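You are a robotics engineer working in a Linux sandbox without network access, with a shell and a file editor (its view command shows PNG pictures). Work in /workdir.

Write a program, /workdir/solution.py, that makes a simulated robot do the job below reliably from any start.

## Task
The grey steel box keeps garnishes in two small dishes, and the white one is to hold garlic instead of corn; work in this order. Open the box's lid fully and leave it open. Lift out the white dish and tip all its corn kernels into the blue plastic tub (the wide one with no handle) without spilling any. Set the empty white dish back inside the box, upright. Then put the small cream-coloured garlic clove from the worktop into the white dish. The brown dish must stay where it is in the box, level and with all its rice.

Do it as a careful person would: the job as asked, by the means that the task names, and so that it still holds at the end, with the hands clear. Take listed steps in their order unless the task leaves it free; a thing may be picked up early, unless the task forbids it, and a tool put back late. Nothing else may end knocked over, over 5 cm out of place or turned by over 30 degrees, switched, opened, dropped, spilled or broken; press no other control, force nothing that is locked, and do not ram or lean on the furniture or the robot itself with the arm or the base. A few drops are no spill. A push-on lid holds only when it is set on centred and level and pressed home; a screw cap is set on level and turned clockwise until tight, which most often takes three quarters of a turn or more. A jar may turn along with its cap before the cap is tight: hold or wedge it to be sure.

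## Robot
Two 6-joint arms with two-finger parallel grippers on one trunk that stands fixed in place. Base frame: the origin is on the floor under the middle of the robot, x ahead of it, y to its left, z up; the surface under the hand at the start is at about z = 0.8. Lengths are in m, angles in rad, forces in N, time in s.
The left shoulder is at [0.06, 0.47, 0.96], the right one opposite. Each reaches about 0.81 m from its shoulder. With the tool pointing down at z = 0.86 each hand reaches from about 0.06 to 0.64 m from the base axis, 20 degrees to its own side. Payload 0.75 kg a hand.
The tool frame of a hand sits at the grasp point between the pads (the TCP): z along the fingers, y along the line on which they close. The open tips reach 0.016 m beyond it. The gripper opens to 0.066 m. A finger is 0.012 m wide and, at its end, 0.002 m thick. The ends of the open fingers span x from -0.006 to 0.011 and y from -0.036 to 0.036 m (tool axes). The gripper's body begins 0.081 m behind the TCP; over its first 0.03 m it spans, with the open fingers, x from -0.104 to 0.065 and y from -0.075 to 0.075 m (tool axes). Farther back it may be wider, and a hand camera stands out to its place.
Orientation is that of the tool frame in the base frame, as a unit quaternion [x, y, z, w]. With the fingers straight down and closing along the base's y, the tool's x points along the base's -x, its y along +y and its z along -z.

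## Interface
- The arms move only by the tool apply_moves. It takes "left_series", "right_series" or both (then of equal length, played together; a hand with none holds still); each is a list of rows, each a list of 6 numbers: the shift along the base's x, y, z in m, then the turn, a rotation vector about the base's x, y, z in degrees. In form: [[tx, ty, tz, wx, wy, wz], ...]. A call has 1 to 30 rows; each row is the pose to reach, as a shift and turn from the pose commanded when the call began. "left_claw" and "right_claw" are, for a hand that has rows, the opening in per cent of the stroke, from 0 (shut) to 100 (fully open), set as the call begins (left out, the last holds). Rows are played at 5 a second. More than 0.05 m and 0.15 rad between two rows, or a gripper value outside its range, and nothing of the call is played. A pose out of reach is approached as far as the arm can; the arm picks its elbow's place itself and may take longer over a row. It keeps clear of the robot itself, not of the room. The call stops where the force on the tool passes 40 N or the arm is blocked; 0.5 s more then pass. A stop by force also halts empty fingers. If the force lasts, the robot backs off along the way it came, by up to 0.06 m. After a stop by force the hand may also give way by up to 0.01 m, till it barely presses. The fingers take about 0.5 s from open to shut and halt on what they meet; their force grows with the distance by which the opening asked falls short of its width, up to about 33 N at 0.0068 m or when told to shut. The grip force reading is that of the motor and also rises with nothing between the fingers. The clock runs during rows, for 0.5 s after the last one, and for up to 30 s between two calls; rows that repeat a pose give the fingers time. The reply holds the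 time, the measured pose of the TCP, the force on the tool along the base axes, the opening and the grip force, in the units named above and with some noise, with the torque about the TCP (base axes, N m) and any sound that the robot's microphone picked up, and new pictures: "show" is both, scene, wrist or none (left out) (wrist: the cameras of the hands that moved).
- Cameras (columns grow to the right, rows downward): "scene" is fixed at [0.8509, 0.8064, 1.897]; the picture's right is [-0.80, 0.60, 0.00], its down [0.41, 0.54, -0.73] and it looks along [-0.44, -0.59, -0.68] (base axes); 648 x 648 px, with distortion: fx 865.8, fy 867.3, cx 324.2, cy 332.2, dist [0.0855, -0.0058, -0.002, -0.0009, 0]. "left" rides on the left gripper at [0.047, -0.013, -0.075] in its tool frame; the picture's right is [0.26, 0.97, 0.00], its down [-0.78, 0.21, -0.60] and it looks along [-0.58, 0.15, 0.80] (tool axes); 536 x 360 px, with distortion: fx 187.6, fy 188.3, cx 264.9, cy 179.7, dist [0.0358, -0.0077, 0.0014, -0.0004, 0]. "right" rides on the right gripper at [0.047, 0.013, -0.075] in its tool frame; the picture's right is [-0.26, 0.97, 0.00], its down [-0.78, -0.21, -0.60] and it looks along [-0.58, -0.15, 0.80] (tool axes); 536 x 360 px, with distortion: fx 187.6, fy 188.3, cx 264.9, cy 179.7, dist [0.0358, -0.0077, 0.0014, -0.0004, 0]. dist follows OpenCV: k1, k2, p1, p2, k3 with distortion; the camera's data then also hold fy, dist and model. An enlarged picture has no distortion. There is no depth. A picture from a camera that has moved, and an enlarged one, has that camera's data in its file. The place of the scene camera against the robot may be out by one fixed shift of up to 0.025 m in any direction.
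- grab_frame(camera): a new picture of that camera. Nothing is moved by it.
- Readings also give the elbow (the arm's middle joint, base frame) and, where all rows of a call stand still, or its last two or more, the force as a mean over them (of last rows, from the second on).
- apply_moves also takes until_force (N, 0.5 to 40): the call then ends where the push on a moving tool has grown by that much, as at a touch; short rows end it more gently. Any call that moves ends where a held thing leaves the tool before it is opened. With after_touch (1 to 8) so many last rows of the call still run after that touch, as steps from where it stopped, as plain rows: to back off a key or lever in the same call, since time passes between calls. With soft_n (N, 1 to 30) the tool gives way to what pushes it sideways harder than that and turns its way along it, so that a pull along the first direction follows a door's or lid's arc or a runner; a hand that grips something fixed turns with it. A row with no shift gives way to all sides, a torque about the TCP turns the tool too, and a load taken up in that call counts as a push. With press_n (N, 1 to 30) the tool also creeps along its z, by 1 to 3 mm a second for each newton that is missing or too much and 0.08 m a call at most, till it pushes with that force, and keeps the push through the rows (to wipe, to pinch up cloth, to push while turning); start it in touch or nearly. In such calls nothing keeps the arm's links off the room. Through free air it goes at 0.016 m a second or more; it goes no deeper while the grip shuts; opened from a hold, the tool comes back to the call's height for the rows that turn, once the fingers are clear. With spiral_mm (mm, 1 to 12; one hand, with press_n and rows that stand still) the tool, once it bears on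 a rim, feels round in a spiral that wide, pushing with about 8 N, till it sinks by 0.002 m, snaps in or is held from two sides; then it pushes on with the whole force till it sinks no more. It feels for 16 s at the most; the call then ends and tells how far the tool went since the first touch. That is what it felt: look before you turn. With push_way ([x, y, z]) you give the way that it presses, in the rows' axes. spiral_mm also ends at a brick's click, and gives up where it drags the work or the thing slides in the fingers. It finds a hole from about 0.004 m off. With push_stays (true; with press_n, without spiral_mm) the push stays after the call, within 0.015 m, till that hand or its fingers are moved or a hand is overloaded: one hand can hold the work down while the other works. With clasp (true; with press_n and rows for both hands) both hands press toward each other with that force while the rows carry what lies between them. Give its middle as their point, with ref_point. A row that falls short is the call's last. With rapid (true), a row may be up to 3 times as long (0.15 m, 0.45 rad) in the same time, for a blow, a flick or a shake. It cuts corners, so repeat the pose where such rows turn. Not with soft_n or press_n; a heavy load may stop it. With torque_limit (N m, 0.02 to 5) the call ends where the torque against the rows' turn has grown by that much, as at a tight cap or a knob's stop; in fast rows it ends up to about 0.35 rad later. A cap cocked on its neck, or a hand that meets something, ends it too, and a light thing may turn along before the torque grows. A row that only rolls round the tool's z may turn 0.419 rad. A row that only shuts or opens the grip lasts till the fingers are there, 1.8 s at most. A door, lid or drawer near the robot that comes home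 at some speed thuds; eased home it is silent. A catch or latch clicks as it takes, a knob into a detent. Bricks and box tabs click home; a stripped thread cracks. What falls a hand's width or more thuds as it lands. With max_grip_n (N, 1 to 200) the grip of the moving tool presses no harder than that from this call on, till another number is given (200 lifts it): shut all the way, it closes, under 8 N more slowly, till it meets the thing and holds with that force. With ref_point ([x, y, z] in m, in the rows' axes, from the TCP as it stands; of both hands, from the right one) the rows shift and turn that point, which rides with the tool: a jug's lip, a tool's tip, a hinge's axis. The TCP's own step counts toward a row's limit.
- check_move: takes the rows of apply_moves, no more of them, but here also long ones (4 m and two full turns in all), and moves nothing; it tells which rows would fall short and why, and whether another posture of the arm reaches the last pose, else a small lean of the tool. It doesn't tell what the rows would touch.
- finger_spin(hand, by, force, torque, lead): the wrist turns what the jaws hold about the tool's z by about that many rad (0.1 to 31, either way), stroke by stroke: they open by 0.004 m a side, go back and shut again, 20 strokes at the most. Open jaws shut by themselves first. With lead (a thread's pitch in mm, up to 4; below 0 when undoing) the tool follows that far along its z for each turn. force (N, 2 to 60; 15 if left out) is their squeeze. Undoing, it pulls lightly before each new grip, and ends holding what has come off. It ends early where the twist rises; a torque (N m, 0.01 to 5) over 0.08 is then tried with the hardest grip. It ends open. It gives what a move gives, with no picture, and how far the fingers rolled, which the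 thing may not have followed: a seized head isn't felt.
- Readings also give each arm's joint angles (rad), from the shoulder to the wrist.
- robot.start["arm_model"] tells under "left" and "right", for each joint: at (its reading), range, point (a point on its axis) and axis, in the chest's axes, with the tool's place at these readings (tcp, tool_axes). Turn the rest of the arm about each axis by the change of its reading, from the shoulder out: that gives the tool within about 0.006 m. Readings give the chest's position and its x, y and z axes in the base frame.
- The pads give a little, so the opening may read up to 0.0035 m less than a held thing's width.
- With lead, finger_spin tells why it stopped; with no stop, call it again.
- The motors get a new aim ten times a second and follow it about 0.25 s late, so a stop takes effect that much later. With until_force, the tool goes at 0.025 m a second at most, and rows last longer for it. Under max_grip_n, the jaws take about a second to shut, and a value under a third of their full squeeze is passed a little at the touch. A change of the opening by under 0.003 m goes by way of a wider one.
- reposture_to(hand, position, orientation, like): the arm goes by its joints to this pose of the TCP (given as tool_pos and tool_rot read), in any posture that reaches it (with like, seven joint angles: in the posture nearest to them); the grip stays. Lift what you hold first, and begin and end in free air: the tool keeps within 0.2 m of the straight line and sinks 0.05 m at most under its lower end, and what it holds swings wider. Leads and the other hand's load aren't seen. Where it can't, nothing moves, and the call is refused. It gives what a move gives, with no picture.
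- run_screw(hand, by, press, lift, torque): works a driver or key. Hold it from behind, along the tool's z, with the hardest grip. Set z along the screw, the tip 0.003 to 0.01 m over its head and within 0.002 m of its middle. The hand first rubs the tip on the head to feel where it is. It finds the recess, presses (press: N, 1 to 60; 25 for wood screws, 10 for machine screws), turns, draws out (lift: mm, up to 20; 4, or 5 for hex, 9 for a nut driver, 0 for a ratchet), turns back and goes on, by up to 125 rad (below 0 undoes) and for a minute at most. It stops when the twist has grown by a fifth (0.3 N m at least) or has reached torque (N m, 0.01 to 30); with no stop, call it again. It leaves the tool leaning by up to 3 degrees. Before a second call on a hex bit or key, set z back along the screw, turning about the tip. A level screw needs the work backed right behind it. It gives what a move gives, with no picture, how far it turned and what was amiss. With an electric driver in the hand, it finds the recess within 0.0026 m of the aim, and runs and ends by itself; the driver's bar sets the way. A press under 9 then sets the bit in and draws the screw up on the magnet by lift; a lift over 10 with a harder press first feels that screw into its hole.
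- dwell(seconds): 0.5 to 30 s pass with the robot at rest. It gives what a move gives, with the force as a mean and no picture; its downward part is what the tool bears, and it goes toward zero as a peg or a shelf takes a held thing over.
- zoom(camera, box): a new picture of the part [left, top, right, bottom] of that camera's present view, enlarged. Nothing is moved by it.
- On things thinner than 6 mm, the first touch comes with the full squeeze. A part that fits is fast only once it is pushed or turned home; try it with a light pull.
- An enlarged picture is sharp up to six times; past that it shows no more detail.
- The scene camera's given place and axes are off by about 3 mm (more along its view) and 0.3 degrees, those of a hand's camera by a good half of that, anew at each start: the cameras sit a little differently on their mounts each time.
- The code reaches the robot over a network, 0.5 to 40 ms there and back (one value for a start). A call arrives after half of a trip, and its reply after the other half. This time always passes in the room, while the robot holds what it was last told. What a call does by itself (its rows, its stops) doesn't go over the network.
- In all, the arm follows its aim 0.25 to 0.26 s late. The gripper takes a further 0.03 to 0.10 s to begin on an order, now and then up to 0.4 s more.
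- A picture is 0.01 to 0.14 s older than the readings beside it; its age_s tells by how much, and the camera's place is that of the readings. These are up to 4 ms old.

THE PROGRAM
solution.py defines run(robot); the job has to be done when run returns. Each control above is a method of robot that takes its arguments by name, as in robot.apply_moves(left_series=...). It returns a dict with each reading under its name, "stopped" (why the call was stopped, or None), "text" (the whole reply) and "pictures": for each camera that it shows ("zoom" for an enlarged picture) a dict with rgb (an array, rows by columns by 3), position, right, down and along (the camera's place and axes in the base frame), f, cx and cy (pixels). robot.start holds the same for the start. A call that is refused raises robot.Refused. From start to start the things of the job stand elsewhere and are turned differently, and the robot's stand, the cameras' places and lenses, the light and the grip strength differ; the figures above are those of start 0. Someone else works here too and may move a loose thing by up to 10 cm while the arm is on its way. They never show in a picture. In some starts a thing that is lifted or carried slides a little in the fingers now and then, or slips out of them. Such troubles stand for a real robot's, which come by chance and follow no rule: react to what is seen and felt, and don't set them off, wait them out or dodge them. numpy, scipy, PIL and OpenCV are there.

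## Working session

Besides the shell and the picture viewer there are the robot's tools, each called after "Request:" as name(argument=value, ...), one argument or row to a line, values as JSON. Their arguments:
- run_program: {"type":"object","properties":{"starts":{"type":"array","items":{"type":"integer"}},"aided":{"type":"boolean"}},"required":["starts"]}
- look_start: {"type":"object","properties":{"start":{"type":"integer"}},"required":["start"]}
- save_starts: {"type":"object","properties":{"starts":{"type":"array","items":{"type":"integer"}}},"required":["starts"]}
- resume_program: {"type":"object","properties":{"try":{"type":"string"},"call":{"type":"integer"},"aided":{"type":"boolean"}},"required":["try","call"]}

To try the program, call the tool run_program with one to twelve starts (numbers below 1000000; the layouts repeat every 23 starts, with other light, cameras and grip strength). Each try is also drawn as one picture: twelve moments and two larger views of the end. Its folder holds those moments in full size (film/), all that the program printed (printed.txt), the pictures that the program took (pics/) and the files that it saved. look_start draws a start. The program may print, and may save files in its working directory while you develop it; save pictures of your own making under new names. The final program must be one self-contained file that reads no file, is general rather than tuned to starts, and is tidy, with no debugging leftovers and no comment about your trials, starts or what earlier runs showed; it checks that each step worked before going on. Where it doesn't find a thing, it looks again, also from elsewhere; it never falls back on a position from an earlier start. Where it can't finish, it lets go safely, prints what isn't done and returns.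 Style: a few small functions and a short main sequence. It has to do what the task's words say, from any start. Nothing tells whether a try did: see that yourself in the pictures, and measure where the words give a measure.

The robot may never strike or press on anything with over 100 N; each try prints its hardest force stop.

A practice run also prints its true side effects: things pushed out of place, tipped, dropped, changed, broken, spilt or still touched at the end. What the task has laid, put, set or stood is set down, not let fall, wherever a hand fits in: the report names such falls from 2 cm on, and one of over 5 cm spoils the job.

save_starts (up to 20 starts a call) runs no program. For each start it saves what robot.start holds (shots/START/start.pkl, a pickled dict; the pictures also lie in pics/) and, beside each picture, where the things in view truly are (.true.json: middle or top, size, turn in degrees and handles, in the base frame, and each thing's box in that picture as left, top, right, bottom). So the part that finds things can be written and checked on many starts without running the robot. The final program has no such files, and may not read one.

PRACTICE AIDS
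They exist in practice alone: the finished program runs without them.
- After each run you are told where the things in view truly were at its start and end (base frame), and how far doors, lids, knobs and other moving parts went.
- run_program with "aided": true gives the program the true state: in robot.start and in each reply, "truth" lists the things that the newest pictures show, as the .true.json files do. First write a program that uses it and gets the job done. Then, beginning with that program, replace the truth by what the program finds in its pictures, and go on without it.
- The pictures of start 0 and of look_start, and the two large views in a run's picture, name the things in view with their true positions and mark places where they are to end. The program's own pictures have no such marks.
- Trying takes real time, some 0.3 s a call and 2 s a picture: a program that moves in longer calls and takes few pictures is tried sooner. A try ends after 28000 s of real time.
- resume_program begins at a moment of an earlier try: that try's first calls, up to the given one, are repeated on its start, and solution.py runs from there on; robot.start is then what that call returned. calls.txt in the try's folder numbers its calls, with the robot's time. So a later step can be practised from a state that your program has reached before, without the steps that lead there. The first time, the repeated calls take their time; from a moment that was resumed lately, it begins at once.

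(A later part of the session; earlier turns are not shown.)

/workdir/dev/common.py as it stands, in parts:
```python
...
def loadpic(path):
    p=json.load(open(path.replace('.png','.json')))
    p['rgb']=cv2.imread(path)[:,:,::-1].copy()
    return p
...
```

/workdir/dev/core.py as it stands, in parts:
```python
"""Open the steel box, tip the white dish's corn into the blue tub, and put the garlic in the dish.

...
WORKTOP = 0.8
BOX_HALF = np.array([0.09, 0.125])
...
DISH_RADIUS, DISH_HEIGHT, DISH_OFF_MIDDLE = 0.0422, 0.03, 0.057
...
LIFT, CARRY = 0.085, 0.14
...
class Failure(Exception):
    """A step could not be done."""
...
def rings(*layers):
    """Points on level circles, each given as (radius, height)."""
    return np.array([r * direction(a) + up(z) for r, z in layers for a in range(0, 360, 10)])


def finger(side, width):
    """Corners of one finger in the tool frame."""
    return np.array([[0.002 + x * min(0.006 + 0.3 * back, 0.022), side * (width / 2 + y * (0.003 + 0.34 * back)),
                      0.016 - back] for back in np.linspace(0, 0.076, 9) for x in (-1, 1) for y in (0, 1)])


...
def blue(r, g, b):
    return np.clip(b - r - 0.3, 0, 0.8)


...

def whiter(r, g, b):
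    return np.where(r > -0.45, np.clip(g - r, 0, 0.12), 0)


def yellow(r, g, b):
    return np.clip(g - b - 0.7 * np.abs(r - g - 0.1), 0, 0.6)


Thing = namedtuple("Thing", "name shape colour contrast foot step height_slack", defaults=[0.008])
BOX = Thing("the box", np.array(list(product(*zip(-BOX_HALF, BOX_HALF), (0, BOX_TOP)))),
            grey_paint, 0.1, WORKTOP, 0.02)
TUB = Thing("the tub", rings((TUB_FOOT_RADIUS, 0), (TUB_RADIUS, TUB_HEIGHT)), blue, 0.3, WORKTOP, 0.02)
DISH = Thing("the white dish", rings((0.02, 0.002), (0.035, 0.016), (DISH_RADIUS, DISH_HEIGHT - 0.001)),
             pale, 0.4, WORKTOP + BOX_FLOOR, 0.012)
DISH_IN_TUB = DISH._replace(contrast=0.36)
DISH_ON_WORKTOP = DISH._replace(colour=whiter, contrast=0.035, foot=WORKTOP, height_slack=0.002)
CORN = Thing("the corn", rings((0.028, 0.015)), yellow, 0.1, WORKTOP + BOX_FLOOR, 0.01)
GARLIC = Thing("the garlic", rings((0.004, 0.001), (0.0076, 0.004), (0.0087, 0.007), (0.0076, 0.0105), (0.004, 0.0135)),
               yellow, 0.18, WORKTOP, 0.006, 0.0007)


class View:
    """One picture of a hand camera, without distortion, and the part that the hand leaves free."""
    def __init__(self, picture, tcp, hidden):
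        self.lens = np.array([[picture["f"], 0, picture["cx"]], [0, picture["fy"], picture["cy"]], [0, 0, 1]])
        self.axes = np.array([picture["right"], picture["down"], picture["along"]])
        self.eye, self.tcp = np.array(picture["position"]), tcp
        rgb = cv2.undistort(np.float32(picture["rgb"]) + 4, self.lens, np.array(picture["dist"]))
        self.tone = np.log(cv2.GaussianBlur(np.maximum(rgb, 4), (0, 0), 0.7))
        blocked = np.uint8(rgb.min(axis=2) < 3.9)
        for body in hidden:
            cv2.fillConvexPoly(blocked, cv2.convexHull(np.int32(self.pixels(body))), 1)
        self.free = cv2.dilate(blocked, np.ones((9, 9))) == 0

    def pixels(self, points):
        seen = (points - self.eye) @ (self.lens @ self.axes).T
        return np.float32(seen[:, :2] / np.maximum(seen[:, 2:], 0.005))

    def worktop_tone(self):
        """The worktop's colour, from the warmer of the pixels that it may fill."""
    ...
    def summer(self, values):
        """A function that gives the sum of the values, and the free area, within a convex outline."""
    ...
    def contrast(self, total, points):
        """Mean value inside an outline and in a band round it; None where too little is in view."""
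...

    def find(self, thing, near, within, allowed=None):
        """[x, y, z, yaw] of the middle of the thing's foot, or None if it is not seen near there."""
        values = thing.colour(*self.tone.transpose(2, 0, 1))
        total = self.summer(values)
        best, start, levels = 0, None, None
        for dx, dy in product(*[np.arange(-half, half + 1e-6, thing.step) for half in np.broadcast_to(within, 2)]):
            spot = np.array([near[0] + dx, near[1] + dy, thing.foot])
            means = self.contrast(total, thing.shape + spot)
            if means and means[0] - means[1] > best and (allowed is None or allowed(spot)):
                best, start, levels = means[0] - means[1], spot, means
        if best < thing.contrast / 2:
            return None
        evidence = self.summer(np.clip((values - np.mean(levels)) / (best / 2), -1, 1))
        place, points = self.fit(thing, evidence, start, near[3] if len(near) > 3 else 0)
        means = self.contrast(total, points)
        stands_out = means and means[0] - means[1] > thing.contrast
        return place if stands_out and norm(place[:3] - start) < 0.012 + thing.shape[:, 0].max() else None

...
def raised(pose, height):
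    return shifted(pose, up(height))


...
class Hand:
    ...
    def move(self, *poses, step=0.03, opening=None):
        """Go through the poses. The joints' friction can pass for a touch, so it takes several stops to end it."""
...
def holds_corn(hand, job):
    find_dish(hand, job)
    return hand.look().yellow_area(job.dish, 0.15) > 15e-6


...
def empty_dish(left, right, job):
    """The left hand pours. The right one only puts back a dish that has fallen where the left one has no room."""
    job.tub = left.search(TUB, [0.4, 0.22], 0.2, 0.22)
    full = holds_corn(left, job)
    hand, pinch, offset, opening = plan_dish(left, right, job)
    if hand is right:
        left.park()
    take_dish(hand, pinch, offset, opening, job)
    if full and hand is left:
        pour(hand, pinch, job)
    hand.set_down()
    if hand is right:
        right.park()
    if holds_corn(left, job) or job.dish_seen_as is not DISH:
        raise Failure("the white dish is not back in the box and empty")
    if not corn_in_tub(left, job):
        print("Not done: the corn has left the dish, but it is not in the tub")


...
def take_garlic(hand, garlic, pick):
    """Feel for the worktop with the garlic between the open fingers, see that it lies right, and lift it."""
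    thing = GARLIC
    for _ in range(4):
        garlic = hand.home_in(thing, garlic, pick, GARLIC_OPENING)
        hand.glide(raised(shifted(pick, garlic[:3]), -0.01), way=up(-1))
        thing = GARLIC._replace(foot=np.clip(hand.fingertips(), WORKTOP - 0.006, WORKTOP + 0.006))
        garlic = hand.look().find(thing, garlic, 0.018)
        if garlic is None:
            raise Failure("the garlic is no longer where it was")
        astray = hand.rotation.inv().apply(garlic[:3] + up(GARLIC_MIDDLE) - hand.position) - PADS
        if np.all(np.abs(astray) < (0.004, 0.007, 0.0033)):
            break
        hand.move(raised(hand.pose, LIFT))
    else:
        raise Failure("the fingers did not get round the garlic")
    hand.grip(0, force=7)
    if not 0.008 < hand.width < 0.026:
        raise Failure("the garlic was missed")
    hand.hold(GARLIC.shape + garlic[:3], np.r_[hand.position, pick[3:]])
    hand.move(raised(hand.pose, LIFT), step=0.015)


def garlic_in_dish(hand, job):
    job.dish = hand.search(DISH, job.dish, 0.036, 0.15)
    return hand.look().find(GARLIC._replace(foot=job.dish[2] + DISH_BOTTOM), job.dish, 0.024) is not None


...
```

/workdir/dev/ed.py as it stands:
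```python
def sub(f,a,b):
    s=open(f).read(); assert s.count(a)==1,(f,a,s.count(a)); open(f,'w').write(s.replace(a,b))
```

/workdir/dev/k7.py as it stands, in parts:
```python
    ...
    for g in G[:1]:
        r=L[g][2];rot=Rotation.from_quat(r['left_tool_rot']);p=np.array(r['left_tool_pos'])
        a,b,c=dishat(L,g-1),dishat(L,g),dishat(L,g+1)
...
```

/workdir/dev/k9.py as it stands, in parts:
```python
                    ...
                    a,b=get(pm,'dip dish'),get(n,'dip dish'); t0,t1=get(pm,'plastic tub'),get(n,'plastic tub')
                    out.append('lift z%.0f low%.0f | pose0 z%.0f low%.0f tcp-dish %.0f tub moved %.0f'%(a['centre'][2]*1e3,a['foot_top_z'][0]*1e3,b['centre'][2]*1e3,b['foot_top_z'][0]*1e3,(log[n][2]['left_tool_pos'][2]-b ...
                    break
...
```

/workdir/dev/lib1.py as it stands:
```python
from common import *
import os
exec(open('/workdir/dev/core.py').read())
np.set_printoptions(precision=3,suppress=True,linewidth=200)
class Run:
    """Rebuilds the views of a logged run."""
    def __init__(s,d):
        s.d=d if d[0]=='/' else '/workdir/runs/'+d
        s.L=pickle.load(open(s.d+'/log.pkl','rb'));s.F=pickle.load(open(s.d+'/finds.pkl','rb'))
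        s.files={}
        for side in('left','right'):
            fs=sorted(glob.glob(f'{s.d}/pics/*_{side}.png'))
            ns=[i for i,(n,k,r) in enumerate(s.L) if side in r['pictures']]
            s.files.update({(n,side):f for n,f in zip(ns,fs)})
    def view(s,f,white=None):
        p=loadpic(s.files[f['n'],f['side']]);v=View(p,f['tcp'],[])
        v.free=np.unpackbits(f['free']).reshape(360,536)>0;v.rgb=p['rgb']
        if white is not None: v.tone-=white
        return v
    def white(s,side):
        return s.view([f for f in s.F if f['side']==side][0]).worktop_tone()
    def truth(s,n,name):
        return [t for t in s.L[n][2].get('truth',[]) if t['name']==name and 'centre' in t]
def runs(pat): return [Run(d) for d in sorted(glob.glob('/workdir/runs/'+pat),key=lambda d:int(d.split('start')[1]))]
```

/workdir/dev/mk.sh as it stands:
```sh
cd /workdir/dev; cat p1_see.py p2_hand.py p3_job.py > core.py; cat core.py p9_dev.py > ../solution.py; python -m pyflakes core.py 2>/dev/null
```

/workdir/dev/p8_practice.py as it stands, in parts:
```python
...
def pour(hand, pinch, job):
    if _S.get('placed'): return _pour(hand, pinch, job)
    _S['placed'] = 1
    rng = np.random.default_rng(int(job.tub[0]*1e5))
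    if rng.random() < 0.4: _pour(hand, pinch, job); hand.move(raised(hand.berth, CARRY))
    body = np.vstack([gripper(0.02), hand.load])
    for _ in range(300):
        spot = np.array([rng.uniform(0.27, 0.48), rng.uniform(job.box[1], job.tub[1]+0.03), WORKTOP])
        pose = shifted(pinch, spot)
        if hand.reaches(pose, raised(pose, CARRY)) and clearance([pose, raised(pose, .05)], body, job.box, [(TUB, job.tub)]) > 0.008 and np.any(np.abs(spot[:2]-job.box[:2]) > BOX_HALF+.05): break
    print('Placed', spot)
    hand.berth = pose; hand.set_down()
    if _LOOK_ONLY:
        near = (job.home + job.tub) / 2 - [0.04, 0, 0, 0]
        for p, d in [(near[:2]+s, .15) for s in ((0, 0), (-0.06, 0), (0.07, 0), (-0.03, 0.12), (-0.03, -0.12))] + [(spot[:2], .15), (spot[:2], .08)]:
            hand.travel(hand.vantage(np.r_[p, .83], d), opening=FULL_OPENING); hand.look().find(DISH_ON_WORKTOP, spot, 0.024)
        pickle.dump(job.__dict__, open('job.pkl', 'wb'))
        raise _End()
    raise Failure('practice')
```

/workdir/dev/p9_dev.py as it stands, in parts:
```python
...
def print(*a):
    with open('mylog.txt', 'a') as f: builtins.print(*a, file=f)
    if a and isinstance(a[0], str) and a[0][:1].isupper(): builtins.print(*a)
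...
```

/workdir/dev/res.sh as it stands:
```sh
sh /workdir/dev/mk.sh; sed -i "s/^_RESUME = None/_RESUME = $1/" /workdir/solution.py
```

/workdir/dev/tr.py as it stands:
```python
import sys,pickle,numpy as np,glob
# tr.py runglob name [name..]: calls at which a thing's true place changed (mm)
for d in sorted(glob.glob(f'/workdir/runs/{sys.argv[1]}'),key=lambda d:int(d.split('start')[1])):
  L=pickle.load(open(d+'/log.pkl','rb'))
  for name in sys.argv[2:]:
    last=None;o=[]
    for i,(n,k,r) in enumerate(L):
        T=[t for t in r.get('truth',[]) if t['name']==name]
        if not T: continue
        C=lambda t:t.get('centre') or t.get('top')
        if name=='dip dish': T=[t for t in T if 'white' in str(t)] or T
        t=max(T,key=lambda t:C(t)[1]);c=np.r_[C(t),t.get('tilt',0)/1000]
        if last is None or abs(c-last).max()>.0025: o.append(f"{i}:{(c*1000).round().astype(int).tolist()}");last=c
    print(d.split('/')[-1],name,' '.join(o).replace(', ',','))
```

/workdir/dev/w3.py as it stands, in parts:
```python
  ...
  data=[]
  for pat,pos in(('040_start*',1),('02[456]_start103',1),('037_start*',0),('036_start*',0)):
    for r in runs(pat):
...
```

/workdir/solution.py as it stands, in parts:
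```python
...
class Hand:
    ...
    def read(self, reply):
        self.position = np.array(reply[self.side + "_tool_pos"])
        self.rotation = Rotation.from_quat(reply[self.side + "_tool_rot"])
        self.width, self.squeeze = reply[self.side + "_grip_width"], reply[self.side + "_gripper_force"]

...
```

```bash
cd /workdir/dev; cat ed.py; cat > ed1.py <<'E'
from ed import sub
sub('p1_see.py','''def whiter(r, g, b):
    return np.where(r > -0.45, np.clip(g - r, 0, 0.12), 0)
''','''def bright_line(r, g, b):
    ridge = cv2.morphologyEx((r + g + b) / 3, cv2.MORPH_TOPHAT, np.ones((7, 7)))
    return cv2.GaussianBlur(np.minimum(ridge / 0.06, 1), (0, 0), 1)
''')
sub('p1_see.py','''np.abs(r - g - 0.1), 0, 0.6)
''','''np.abs(r - g - 0.1), 0, 0.6)


def yellow_outside_tub(r, g, b):
    tub = np.uint8(blue(r, g, b) > 0.3)
    for outline in cv2.findContours(tub, cv2.RETR_EXTERNAL, cv2.CHAIN_APPROX_SIMPLE)[0]:
        cv2.fillConvexPoly(tub, cv2.convexHull(outline), 1)
    return yellow(r, g, b) * (1 - tub)
''')
sub('p1_see.py','DISH._replace(colour=whiter, contrast=0.035, foot=WORKTOP, height_slack=0.002)','DISH._replace(colour=bright_line, contrast=0.33, foot=WORKTOP)')
sub('p1_see.py','               yellow, 0.18, WORKTOP, 0.006, 0.0007)\n','''               yellow_outside_tub, 0.18, WORKTOP, 0.006, 0.0007)


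def spots(near, within, step, height, allowed):
    """The points of a level grid round a place that pass a test, if one is given."""
    xs, ys = (middle + np.arange(-half, half + 1e-6, step) for middle, half in zip(near, np.broadcast_to(within, 2)))
    return np.array(list(filter(allowed, np.array(list(product(xs, ys, [height]))))))
''')
sub('p1_see.py','''    def find(self, thing, near, within, allowed=None):''','''    def find_rim(self, thing, values, candidates):
        """Find a dish that has the worktop's colour by the bright line of its rim."""
        layers = np.float32(np.dstack([values * self.free, self.free]))

        def along(radius):
            ring = self.pixels(np.vstack(candidates[:, None] + rings((radius, DISH_HEIGHT))))
            return cv2.remap(layers, ring.reshape(len(candidates), -1, 2), None, cv2.INTER_LINEAR).mean(axis=1).T

        (on_rim, in_view), (round_it, _) = along(DISH_RADIUS - 0.001), along(DISH_RADIUS + 0.006)
        scores = (on_rim - round_it) / np.maximum(in_view, 0.67)
        return np.r_[candidates[scores.argmax()], 0] if scores.max() > thing.contrast else None

    def find(self, thing, near, within, allowed=None):''')
sub('p1_see.py','''        total = self.summer(values)
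        best, start, levels = 0, None, None
        for dx, dy in product(*[np.arange(-half, half + 1e-6, thing.step) for half in np.broadcast_to(within, 2)]):
            spot = np.array([near[0] + dx, near[1] + dy, thing.foot])
            means = self.contrast(total, thing.shape + spot)
            if means and means[0] - means[1] > best and (allowed is None or allowed(spot)):
''','''        if thing is DISH_ON_WORKTOP:
            return self.find_rim(thing, values, spots(near, within, 0.002, thing.foot, allowed))
        total = self.summer(values)
        best, start, levels = 0, None, None
        for spot in spots(near, within, thing.step, thing.foot, allowed):
            means = self.contrast(total, thing.shape + spot)
            if means and means[0] - means[1] > best:
''')
sub('p1_see.py','    return np.array(list(filter(allowed, np.array(list(product(xs, ys, [height]))))))','    return np.array([spot for spot in np.array(list(product(xs, ys, [height]))) if allowed is None or allowed(spot)])')
sub('p3_job.py','''    hand.move(raised(hand.pose, LIFT), step=0.015)


def garlic_in_dish''','''    hand.move(raised(hand.pose, LIFT), step=0.015)
    if hand.width < 0.008:
        hand.load = None
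        raise Failure("the garlic slipped out")


def garlic_in_dish''')
sub('p3_job.py','''    full = holds_corn(left, job)
''','''    full = holds_corn(left, job)
    if full and job.dish_seen_as is DISH_ON_WORKTOP:
        print("Perhaps not done without a spill: the dish has fallen on the worktop with its corn")
''')
E
python ed1.py; cat p1_see.py p2_hand.py p3_job.py > core.py
cat > w4.py <<'E'
from lib1 import *
old=GARLIC._replace(colour=yellow)
# garlic finds, old against new colour
worst=[];cnt=0
for r in runs('037_start*')+runs('036_start*'):
    for f in r.F:
        if f['thing']!='the garlic' or f['r'] is None: continue
        v=r.view(f,f['white']);t=v.tone.transpose(2,0,1)
        m=(yellow(*t)>0)&(yellow_outside_tub(*t)==0)
        c=v.pixels(GARLIC.shape+f['r'][:3]);u=np.int32(c).clip(0,[535,359])
        cnt+=1
        if m[u[:,1],u[:,0]].any(): worst.append((r.d[-3:],f['n'],round(m[u[:,1],u[:,0]].mean(),2)))
print(cnt,'garlic sightings; masked:',worst)
P='/workdir/runs/039_start212/pics/'
def view(n,white=None):
    p=loadpic(P+n);ax=np.array([p['right'],p['down'],p['along']])
    v=View(p,np.array(p['position'])+.089*ax[2],[])
    if white is not None: v.tone-=white
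    return v
w=view('005_left.png').worktop_tone()
ok=lambda s:norm(s[:2]-[.36,.222])>.04
for n in('118_left.png','129_left.png','140_left.png'):
    print(n,[view(n,w).find(g,[.34,.05],(.13,.33),ok) for g in(old,GARLIC)])
P='/workdir/runs/039_start219/pics/';w=view('005_left.png').worktop_tone()
ok=lambda s:np.any(np.abs(s[:2]-[.434,-.17])>BOX_HALF+.03) and norm(s[:2]-[.374,.176])>.08
for n in('093_left.png','112_left.png','091_left.png','099_left.png'):
    print(n,view(n,w).find(DISH_ON_WORKTOP,[.364,.03],(.132,.18),ok))
E
python w4.py
```

```text
def sub(f,a,b):
    s=open(f).read(); assert s.count(a)==1,(f,a,s.count(a)); open(f,'w').write(s.replace(a,b))
251 garlic sightings; masked: []
118_left.png [array([ 0.389,  0.054,  0.8  , -0.398]), array([ 0.389,  0.054,  0.8  , -0.398])]
129_left.png [array([0.389, 0.055, 0.8  , 0.641]), array([0.389, 0.055, 0.8  , 0.641])]
140_left.png [array([0.39 , 0.053, 0.8  , 1.15 ]), array([0.39 , 0.053, 0.8  , 1.15 ])]
093_left.png [0.41  0.028 0.8   0.   ]
112_left.png [0.41  0.028 0.8   0.   ]
091_left.png [0.41 0.03 0.8  0.  ]
099_left.png None
```

```bash
cd /workdir/dev; cat > w5.py <<'E'
from lib1 import *
old=GARLIC._replace(colour=yellow)
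r=Run('040_start212');st=r.L[0][2];p=st['pictures']['left'];R0=Rotation.from_quat(st['left_tool_rot'])
A=R0.inv().apply(np.array([p['right'],p['down'],p['along']]));off=R0.inv().apply(np.array(p['position'])-st['left_tool_pos'])
P='/workdir/runs/039_start212/pics/'
def view(n,white=None):
    p=loadpic(P+n);R=Rotation.align_vectors(np.array([p['right'],p['down'],p['along']]),A)[0];tcp=np.array(p['position'])-R.apply(off)
    v=View(p,tcp,[R.apply(finger(s,.066))+tcp for s in(-1,1)]);v.R=R
    if white is not None: v.tone-=white
    return v
w=view('005_left.png').worktop_tone()
tub=view('111_left.png',w).find(TUB,[.36,.222],.12);print('tub',tub)
ok=lambda s:norm(s[:2]-tub[:2])>.055 and norm(s[:2]-[.44,-.06])>.04 and norm(s[:2]-[.44,-.175])>.045
for n in('118_left.png','129_left.png','140_left.png'):
    print(n,[view(n,w).find(g,[.34,.05],(.13,.33),ok) for g in(old,GARLIC)])
v=view('121_left.png',w);print('close look aimed at',v.tcp+v.R.apply([0,0,.15]))
E
python w5.py
```

```text
tub [0.369 0.235 0.793 0.684]
118_left.png [array([ 0.416,  0.273,  0.8  , -1.04 ]), array([ 0.39 ,  0.054,  0.8  , -0.207])]
129_left.png [array([0.416, 0.271, 0.8  , 1.454]), array([0.39 , 0.055, 0.8  , 0.662])]
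140_left.png [array([0.387, 0.054, 0.8  , 1.035]), array([0.387, 0.054, 0.8  , 1.035])]
close look aimed at [0.41  0.272 0.808]
```

```bash
cd /workdir/dev; grep -m6 'see.*\(white dish\|the box\)' ../runs/040_start219/mylog.txt | cut -c1-120; grep -m1 'see.*white dish' ../runs/040_start219/mylog.txt | sed 's/.*dish \[\([^]]*\)\].*/\1/' > /tmp/h; H=$(python -c "a=open('/tmp/h').read().split();print('['+','.join(a[:3])+',0]')"); echo $H; sh res.sh "$H"; grep '^_RESUME' ../solution.py
```

```text
  see 4 l the box [ 0.4376 -0.1746  0.7979  0.5864] vs truth [ 7.6 -4.6 -2.1] [0.0, 0.2, 0.01]
  see 6 l the box [ 0.4317 -0.1743  0.8007  0.1481] vs truth [ 1.7 -4.3  0.7] [0.0, 0.2, 0.02]
  see 9 r the box [ 0.4234 -0.1759  0.793  -3.2804] vs truth [-6.6 -5.9 -7. ] [0.0, 0.22, 0.03]
  see 11 r the box [ 0.4355 -0.1723  0.799  -4.8477] vs truth [ 5.5 -2.3 -1. ] [0.0, 0.22, 0.02]
  see 33 l the white dish [ 0.4243 -0.1194  0.8122  3.2957] vs truth [-9.7 -3.4  8.2] [0.0, -0.28, -1.06]
  see 37 l the white dish [ 0.4255 -0.1181  0.8119  2.823 ] vs truth [-8.5 -2.1  7.9] [0.0, -0.35, -1.08]
[0.4243,-0.1194,0.8122,0]
_RESUME = [0.4243,-0.1194,0.8122,0]
```

Request:
resume_program(
  try="039_start219",
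  call=64,
  aided=true,
)

```text
start 219: the program ran to its end; ended at 279 s after 133 calls; force stops 0; side effects: spilled 5 ml or g; spilled 5 ml, and the words allow no drop; something was spilt; picture: runs/041_start219/film.png
truly, at the start (base frame, m): cash box lid middle [0.429, -0.17, 0.873], turned to -0.0 degrees (shut 0.0, open 100.0); plastic tub middle [0.374, 0.176, 0.845], turned -26.0 degrees; garlic clove middle [0.32, 0.0, 0.807], turned 30.0 degrees; cash box hook middle [0.331, -0.181, 0.834], turned to 80.0 degrees (shut 0.0, open 80.0); cash box middle [0.43, -0.17, 0.832], turned -90.0 degrees; press lever middle [0.65, -0.15, 0.997], turned to 115.0 degrees (shut -14.0, open 115.0); press plate middle [0.647, 0.165, 0.933], turned to 105.0 degrees (shut 0.0, open 105.0)
truly, at the end (base frame, m): cash box lid middle [0.544, -0.173, 0.953], turned to 100.0 degrees (shut 0.0, open 100.0); dip dish middle [0.424, -0.133, 0.819], turned -180.0 degrees; plastic tub middle [0.367, 0.224, 0.845], turned -24.0 degrees; garlic clove middle [0.424, -0.131, 0.818], turned 102.0 degrees; dip dish middle [0.431, -0.233, 0.819], turned -90.0 degrees; cash box hook middle [0.332, -0.183, 0.834], turned to 80.0 degrees (shut 0.0, open 80.0); cash box middle [0.431, -0.173, 0.832], turned -90.0 degrees; plastic cup middle [0.57, -0.5, 0.854], turned -90.0 degrees; kitchen scale tare button middle [0.544, 0.315, 0.819], slid to -0.0 (shut 0.0, open 0.002); press lever middle [0.65, -0.15, 0.997], turned to 115.0 degrees (shut -14.0, open 115.0); press plate middle [0.647, 0.165, 0.933], turned to 105.0 degrees (shut 0.0, open 105.0); kitchen scale middle [0.63, 0.37, 0.809], turned -90.0 degrees; enamel mug middle [0.57, -0.64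, 0.84], turned -70.0 degrees
truly, parts that move: cash box lid turns from 0 (shut) to 100 (open) degrees: -0 at the start, -0 to 100 on the way, 100 at the end; cash box hook turns from 0 (shut) to 80 (open) degrees: 80 at the start, 80 to 80 on the way, 80 at the end; press lever turns from -14 (shut) to 115 (open) degrees: 115 at the start, 115 to 115 on the way, 115 at the end; press plate turns from 0 (shut) to 105 (open) degrees: 105 at the start, 105 to 105 on the way, 105 at the end; kitchen scale tare button slides from 0 (shut) to 2 (open) mm: -0 at the start, -0 to -0 on the way, -0 at the end
Perhaps not done without a spill: the dish has fallen on the worktop with its corn
```

```bash
cd /workdir/dev; cp final_038.py ../solution.py; python tr.py '041_start219' 'plastic tub' 'dip dish' | cut -c1-900; grep -v glide ../runs/041_start219/mylog.txt | sed -n 8,50p | cut -c1-170
```

```text
041_start219 plastic tub 0:[367,224,845,0]
041_start219 dip dish 7:[396,105,815,0] 38:[403,107,816,2] 39:[403,103,924,3] 40:[360,209,955,7] 42:[385,248,949,69] 43:[369,229,953,114] 44:[360,212,958,7] 45:[424,-118,915,3] 46:[425,-119,890,3] 47:[425,-122,889,3] 48:[426,-125,875,3] 49:[423,-121,842,2] 51:[426,-126,845,3] 52:[424,-122,822,2] 54:[426,-125,828,3] 55:[426,-125,841,3] 56:[425,-123,826,2] 59:[426,-124,833,3] 60:[427,-128,819,0] 75:[431,-233,819,0] 79:[427,-128,819,0] 81:[431,-233,819,0] 106:[427,-128,819,0] 126:[424,-132,819,0]
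10 l t125 to [0.3755 0.2243 0.983 ] [-38.   0. -38.] err [ 1.3 -3.   0.6] F [ 15. -12.   1.] w 0.066  
  see 11 l the white dish None vs truth None None
12 l t128 to [0.3523 0.063  0.9784] [-54.   5. -54.] err [-0.6  4.1  9.6] F [-13.  18.  -5.] w 0.066  
  see 13 l the white dish [0.3999 0.1044 0.8    0.    ] vs truth [ 3.9 -0.6  0. ] None
yellow 1757
Perhaps not done without a spill: the dish has fallen on the worktop with its corn
best the white dish 2.8 [ -0.039   0.011   0.033 -58.28   27.     47.72 ]
best the white dish 6.8 [ -0.04   -0.006   0.033  58.902  12.    -39.098]
best the white dish 12.7 ['left', array([ -0.039,   0.011,   0.033, -58.28 ,  27.   ,  47.72 ]), array([ -0.039,  -0.009,   0.033, -29.366,  27.   ,  47.72 ]), 0.034]
15 l t134 to [0.3268 0.1143 0.9087] [-29.  27.  48.] err [ 1.   1.3 16.9] F [ 2. -2.  8.] w 0.0334  
  see 16 l the white dish [0.3999 0.0984 0.8    0.    ] vs truth [ 3.9 -6.6  0. ] None
  see 25 l the white dish [0.3959 0.0984 0.8    0.    ] vs truth [-0.1 -6.6  0. ] None
  see 31 l the white dish [0.3959 0.0984 0.8    0.    ] vs truth [-0.1 -6.6  0. ] None
38 l grip 0 w 0.0082 moved [ 1.9 -1.2  0.5]
39 l t153 to [0.3608 0.0833 0.9624] [-29.  27.  48.] err [ -2.5   4.1 -11.6] F [ -1.   1. -11.] w 0.0026  
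best the tub 20.2 -125.198
40 l t156 to [0.3584 0.2473 0.987 ] [-125.   12.   48.] err [-1.5  0.1 -1.5] F [ 2. -3. -9.] w 0.0023  
  see 41 l the tub [0.3753 0.2252 0.7975 2.0949] vs truth [ 8.3  1.2 -2.5] [0.0, 0.75, 0.01]
42 l t160 to [0.3554 0.2443 0.9787] [-125.  -51.   48.] err [ 0.6 -0.4 13.6] F [ 2. -2.  5.] w 0.0025  
43 l t164 to [0.3249 0.2011 0.9621] [-125.  -95.   48.] err [-0.   2.  12.4] F [-1.  8.  4.] w 0.0022  
44 l t167 to [0.3582 0.2482 0.9891] [-125.   12.   48.] err [-1.3  2.  -0.9] F [ -3.   1. -11.] w 0.0022  
46 l t173 to [ 0.3814 -0.1142  0.9252] [-58.  27.  48.] err [ 0.2  4.2 -8.3] F [ 10. -20.   3.] w 0.0022  
60 l grip 0.018 w 0.0185 moved [ 1.  -0.1  1.4]
61 l t186 to [ 0.3849 -0.1199  0.9497] [-58.  27.  48.] err [ -6.6  12.7 -17.3] F [-4.  6. -7.] w 0.0185  
62 l t190 to [ 0.3849 -0.0556  0.9629] [-58.  30. -58.] err [ -1.1   1.  -15.7] F [ 3. -8. -6.] w 0.0185  
63 l grip 0.066 w 0.0658 moved [0.3 0.2 0.6]
  see 64 l the white dish [ 0.4192 -0.1285  0.8087 -0.0591] vs truth [-7.8 -0.5  4.7] [0.0, -0.09, -0.96]
yellow 0
66 l t195 to [0.3753 0.2252 1.04  ] [-38.   0. -38.] err [ 3.8 -2.4 -0.2] F [ 14. -12.   4.] w 0.0658  
  see 67 l the tub [0.3698 0.224  0.7981 2.9311] vs truth [ 2.8 -0.  -1.9] [0.0, 0.65, 0.01]
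yellow 1557
69 l t199 to [ 0.3806 -0.0642  0.9629] [-59.  30. -59.] err [0.7 5.9 5.4] F [-12.  20.  -4.] w 0.0658  
  see 70 l the white dish [ 0.4193 -0.1278  0.8091  1.865 ] vs truth [-7.7  0.2  5.1] [0.0, -0.12, -0.96]
  see 71 l the garlic None vs truth None None
72 l t202 to [0.3279 0.0681 1.0625] [-56.   5. -56.] err [  1.6  -2.9 -10.6] F [ -2.   2. -10.] w 0.0658  
  see 73 l the garlic [ 0.3307 -0.0035  0.8     0.0078] vs truth [10.7 -3.5 -0. ] [0.0, 0.31, 0.07]
74 l t207 to [0.3242 0.0078 0.9629] [-60.   5. -60.] err [ 0.6  1.8 12.8] F [-0.  1.  6.] w 0.0658  
  see 75 l the garlic [ 0.3253 -0.0049  0.8     0.1365] vs truth [ 5.3 -4.9  0. ] [0.0, 0.35, 0.08]
best the garlic 79.1 ['right', array([ -0.   ,   0.002,   0.016,  60.298,   0.   , -30.   ]), array([  -0.002,    0.001,    0.022,   43.598,    0.   , -105.   ])]
76 l t214 to [0.3  0.38 1.1 ] [-20.   0.   0.] err [ 5.2 -2.4  9.1] F [10. -6.  4.] w 0.0658  
77 r t218 to [ 0.3188 -0.0163  0.9629] [60.  5. 60.] err [-0.7 -3.1 -5. ] F [-12. -22.  -6.] w 0.0252  
78 r grip 0.066 w 0.0659 moved [0.4 0.1 0.2]
  see 79 r the garlic [ 0.3146 -0.0117  0.7999 -0.346 ] vs truth [ -5.4 -11.7  -0.1] [0.0, 0.35, 0.04]
```

View /workdir/runs/041_start219/film.png

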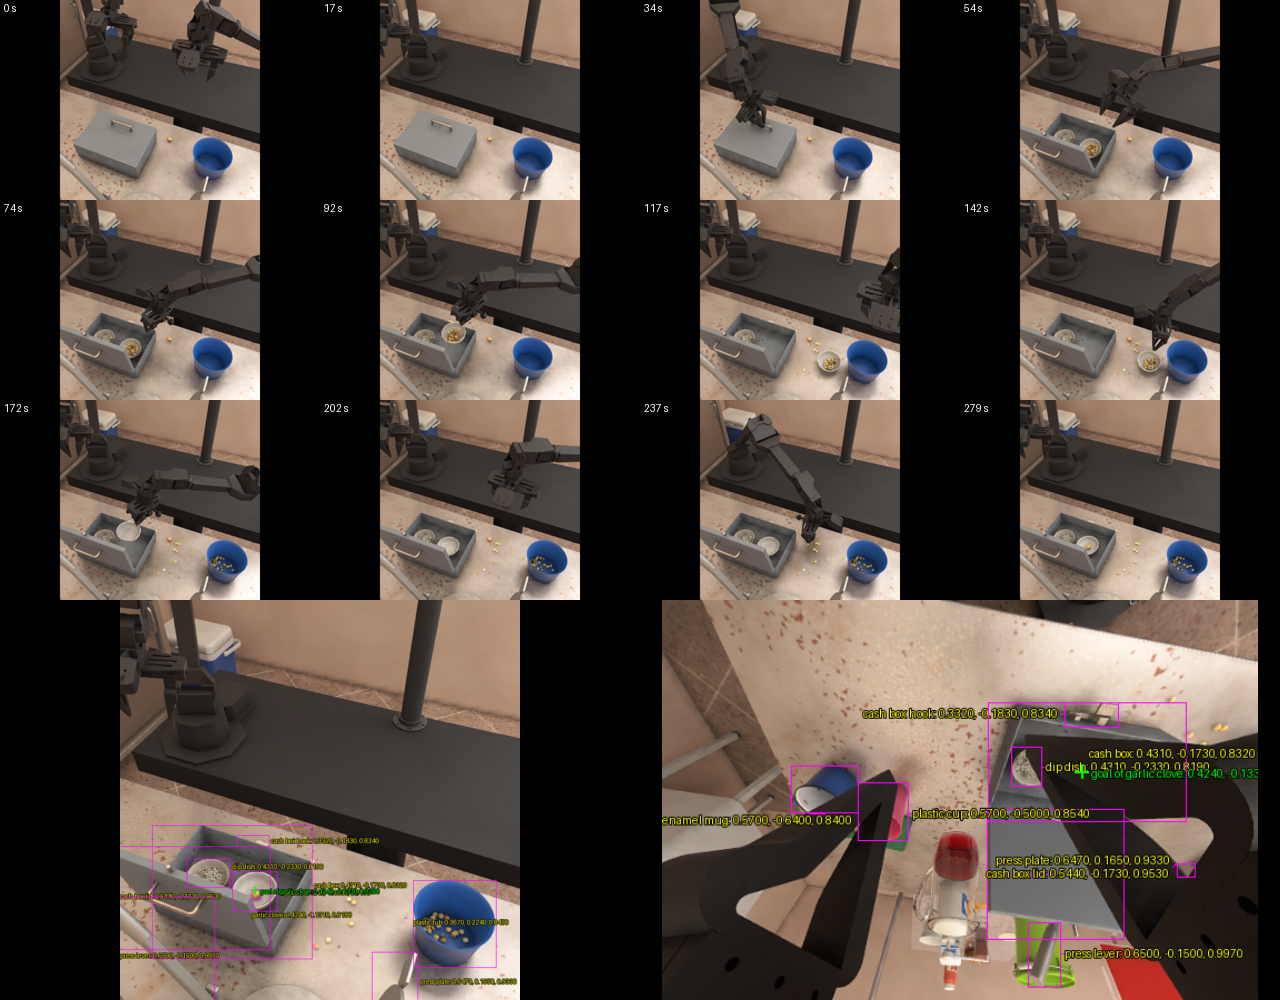

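```bash
cd /workdir/dev; python - <<'E'
from ed import sub
sub('p8_practice.py','''    for _ in range(300):
        spot = np.array([rng.uniform(0.27, 0.48),''','''    garlic = [t['centre'] for _, _, q in hand.robot.log for t in q.get('truth', []) if t['name'] == 'garlic clove'][-1]
    for k in range(900):
        spot = np.array([rng.uniform(0.35 if k < 450 else 0.28, 0.48),''')
sub('p8_practice.py','''> 0.008 and np.any''','''> 0.006 and norm(spot[:2]-garlic[:2]) > .055 and np.any''')
E
sh mk.sh; (echo "_LOOK_ONLY = False"; cat p8_practice.py) >> ../solution.py
```

```text
(no output)
```

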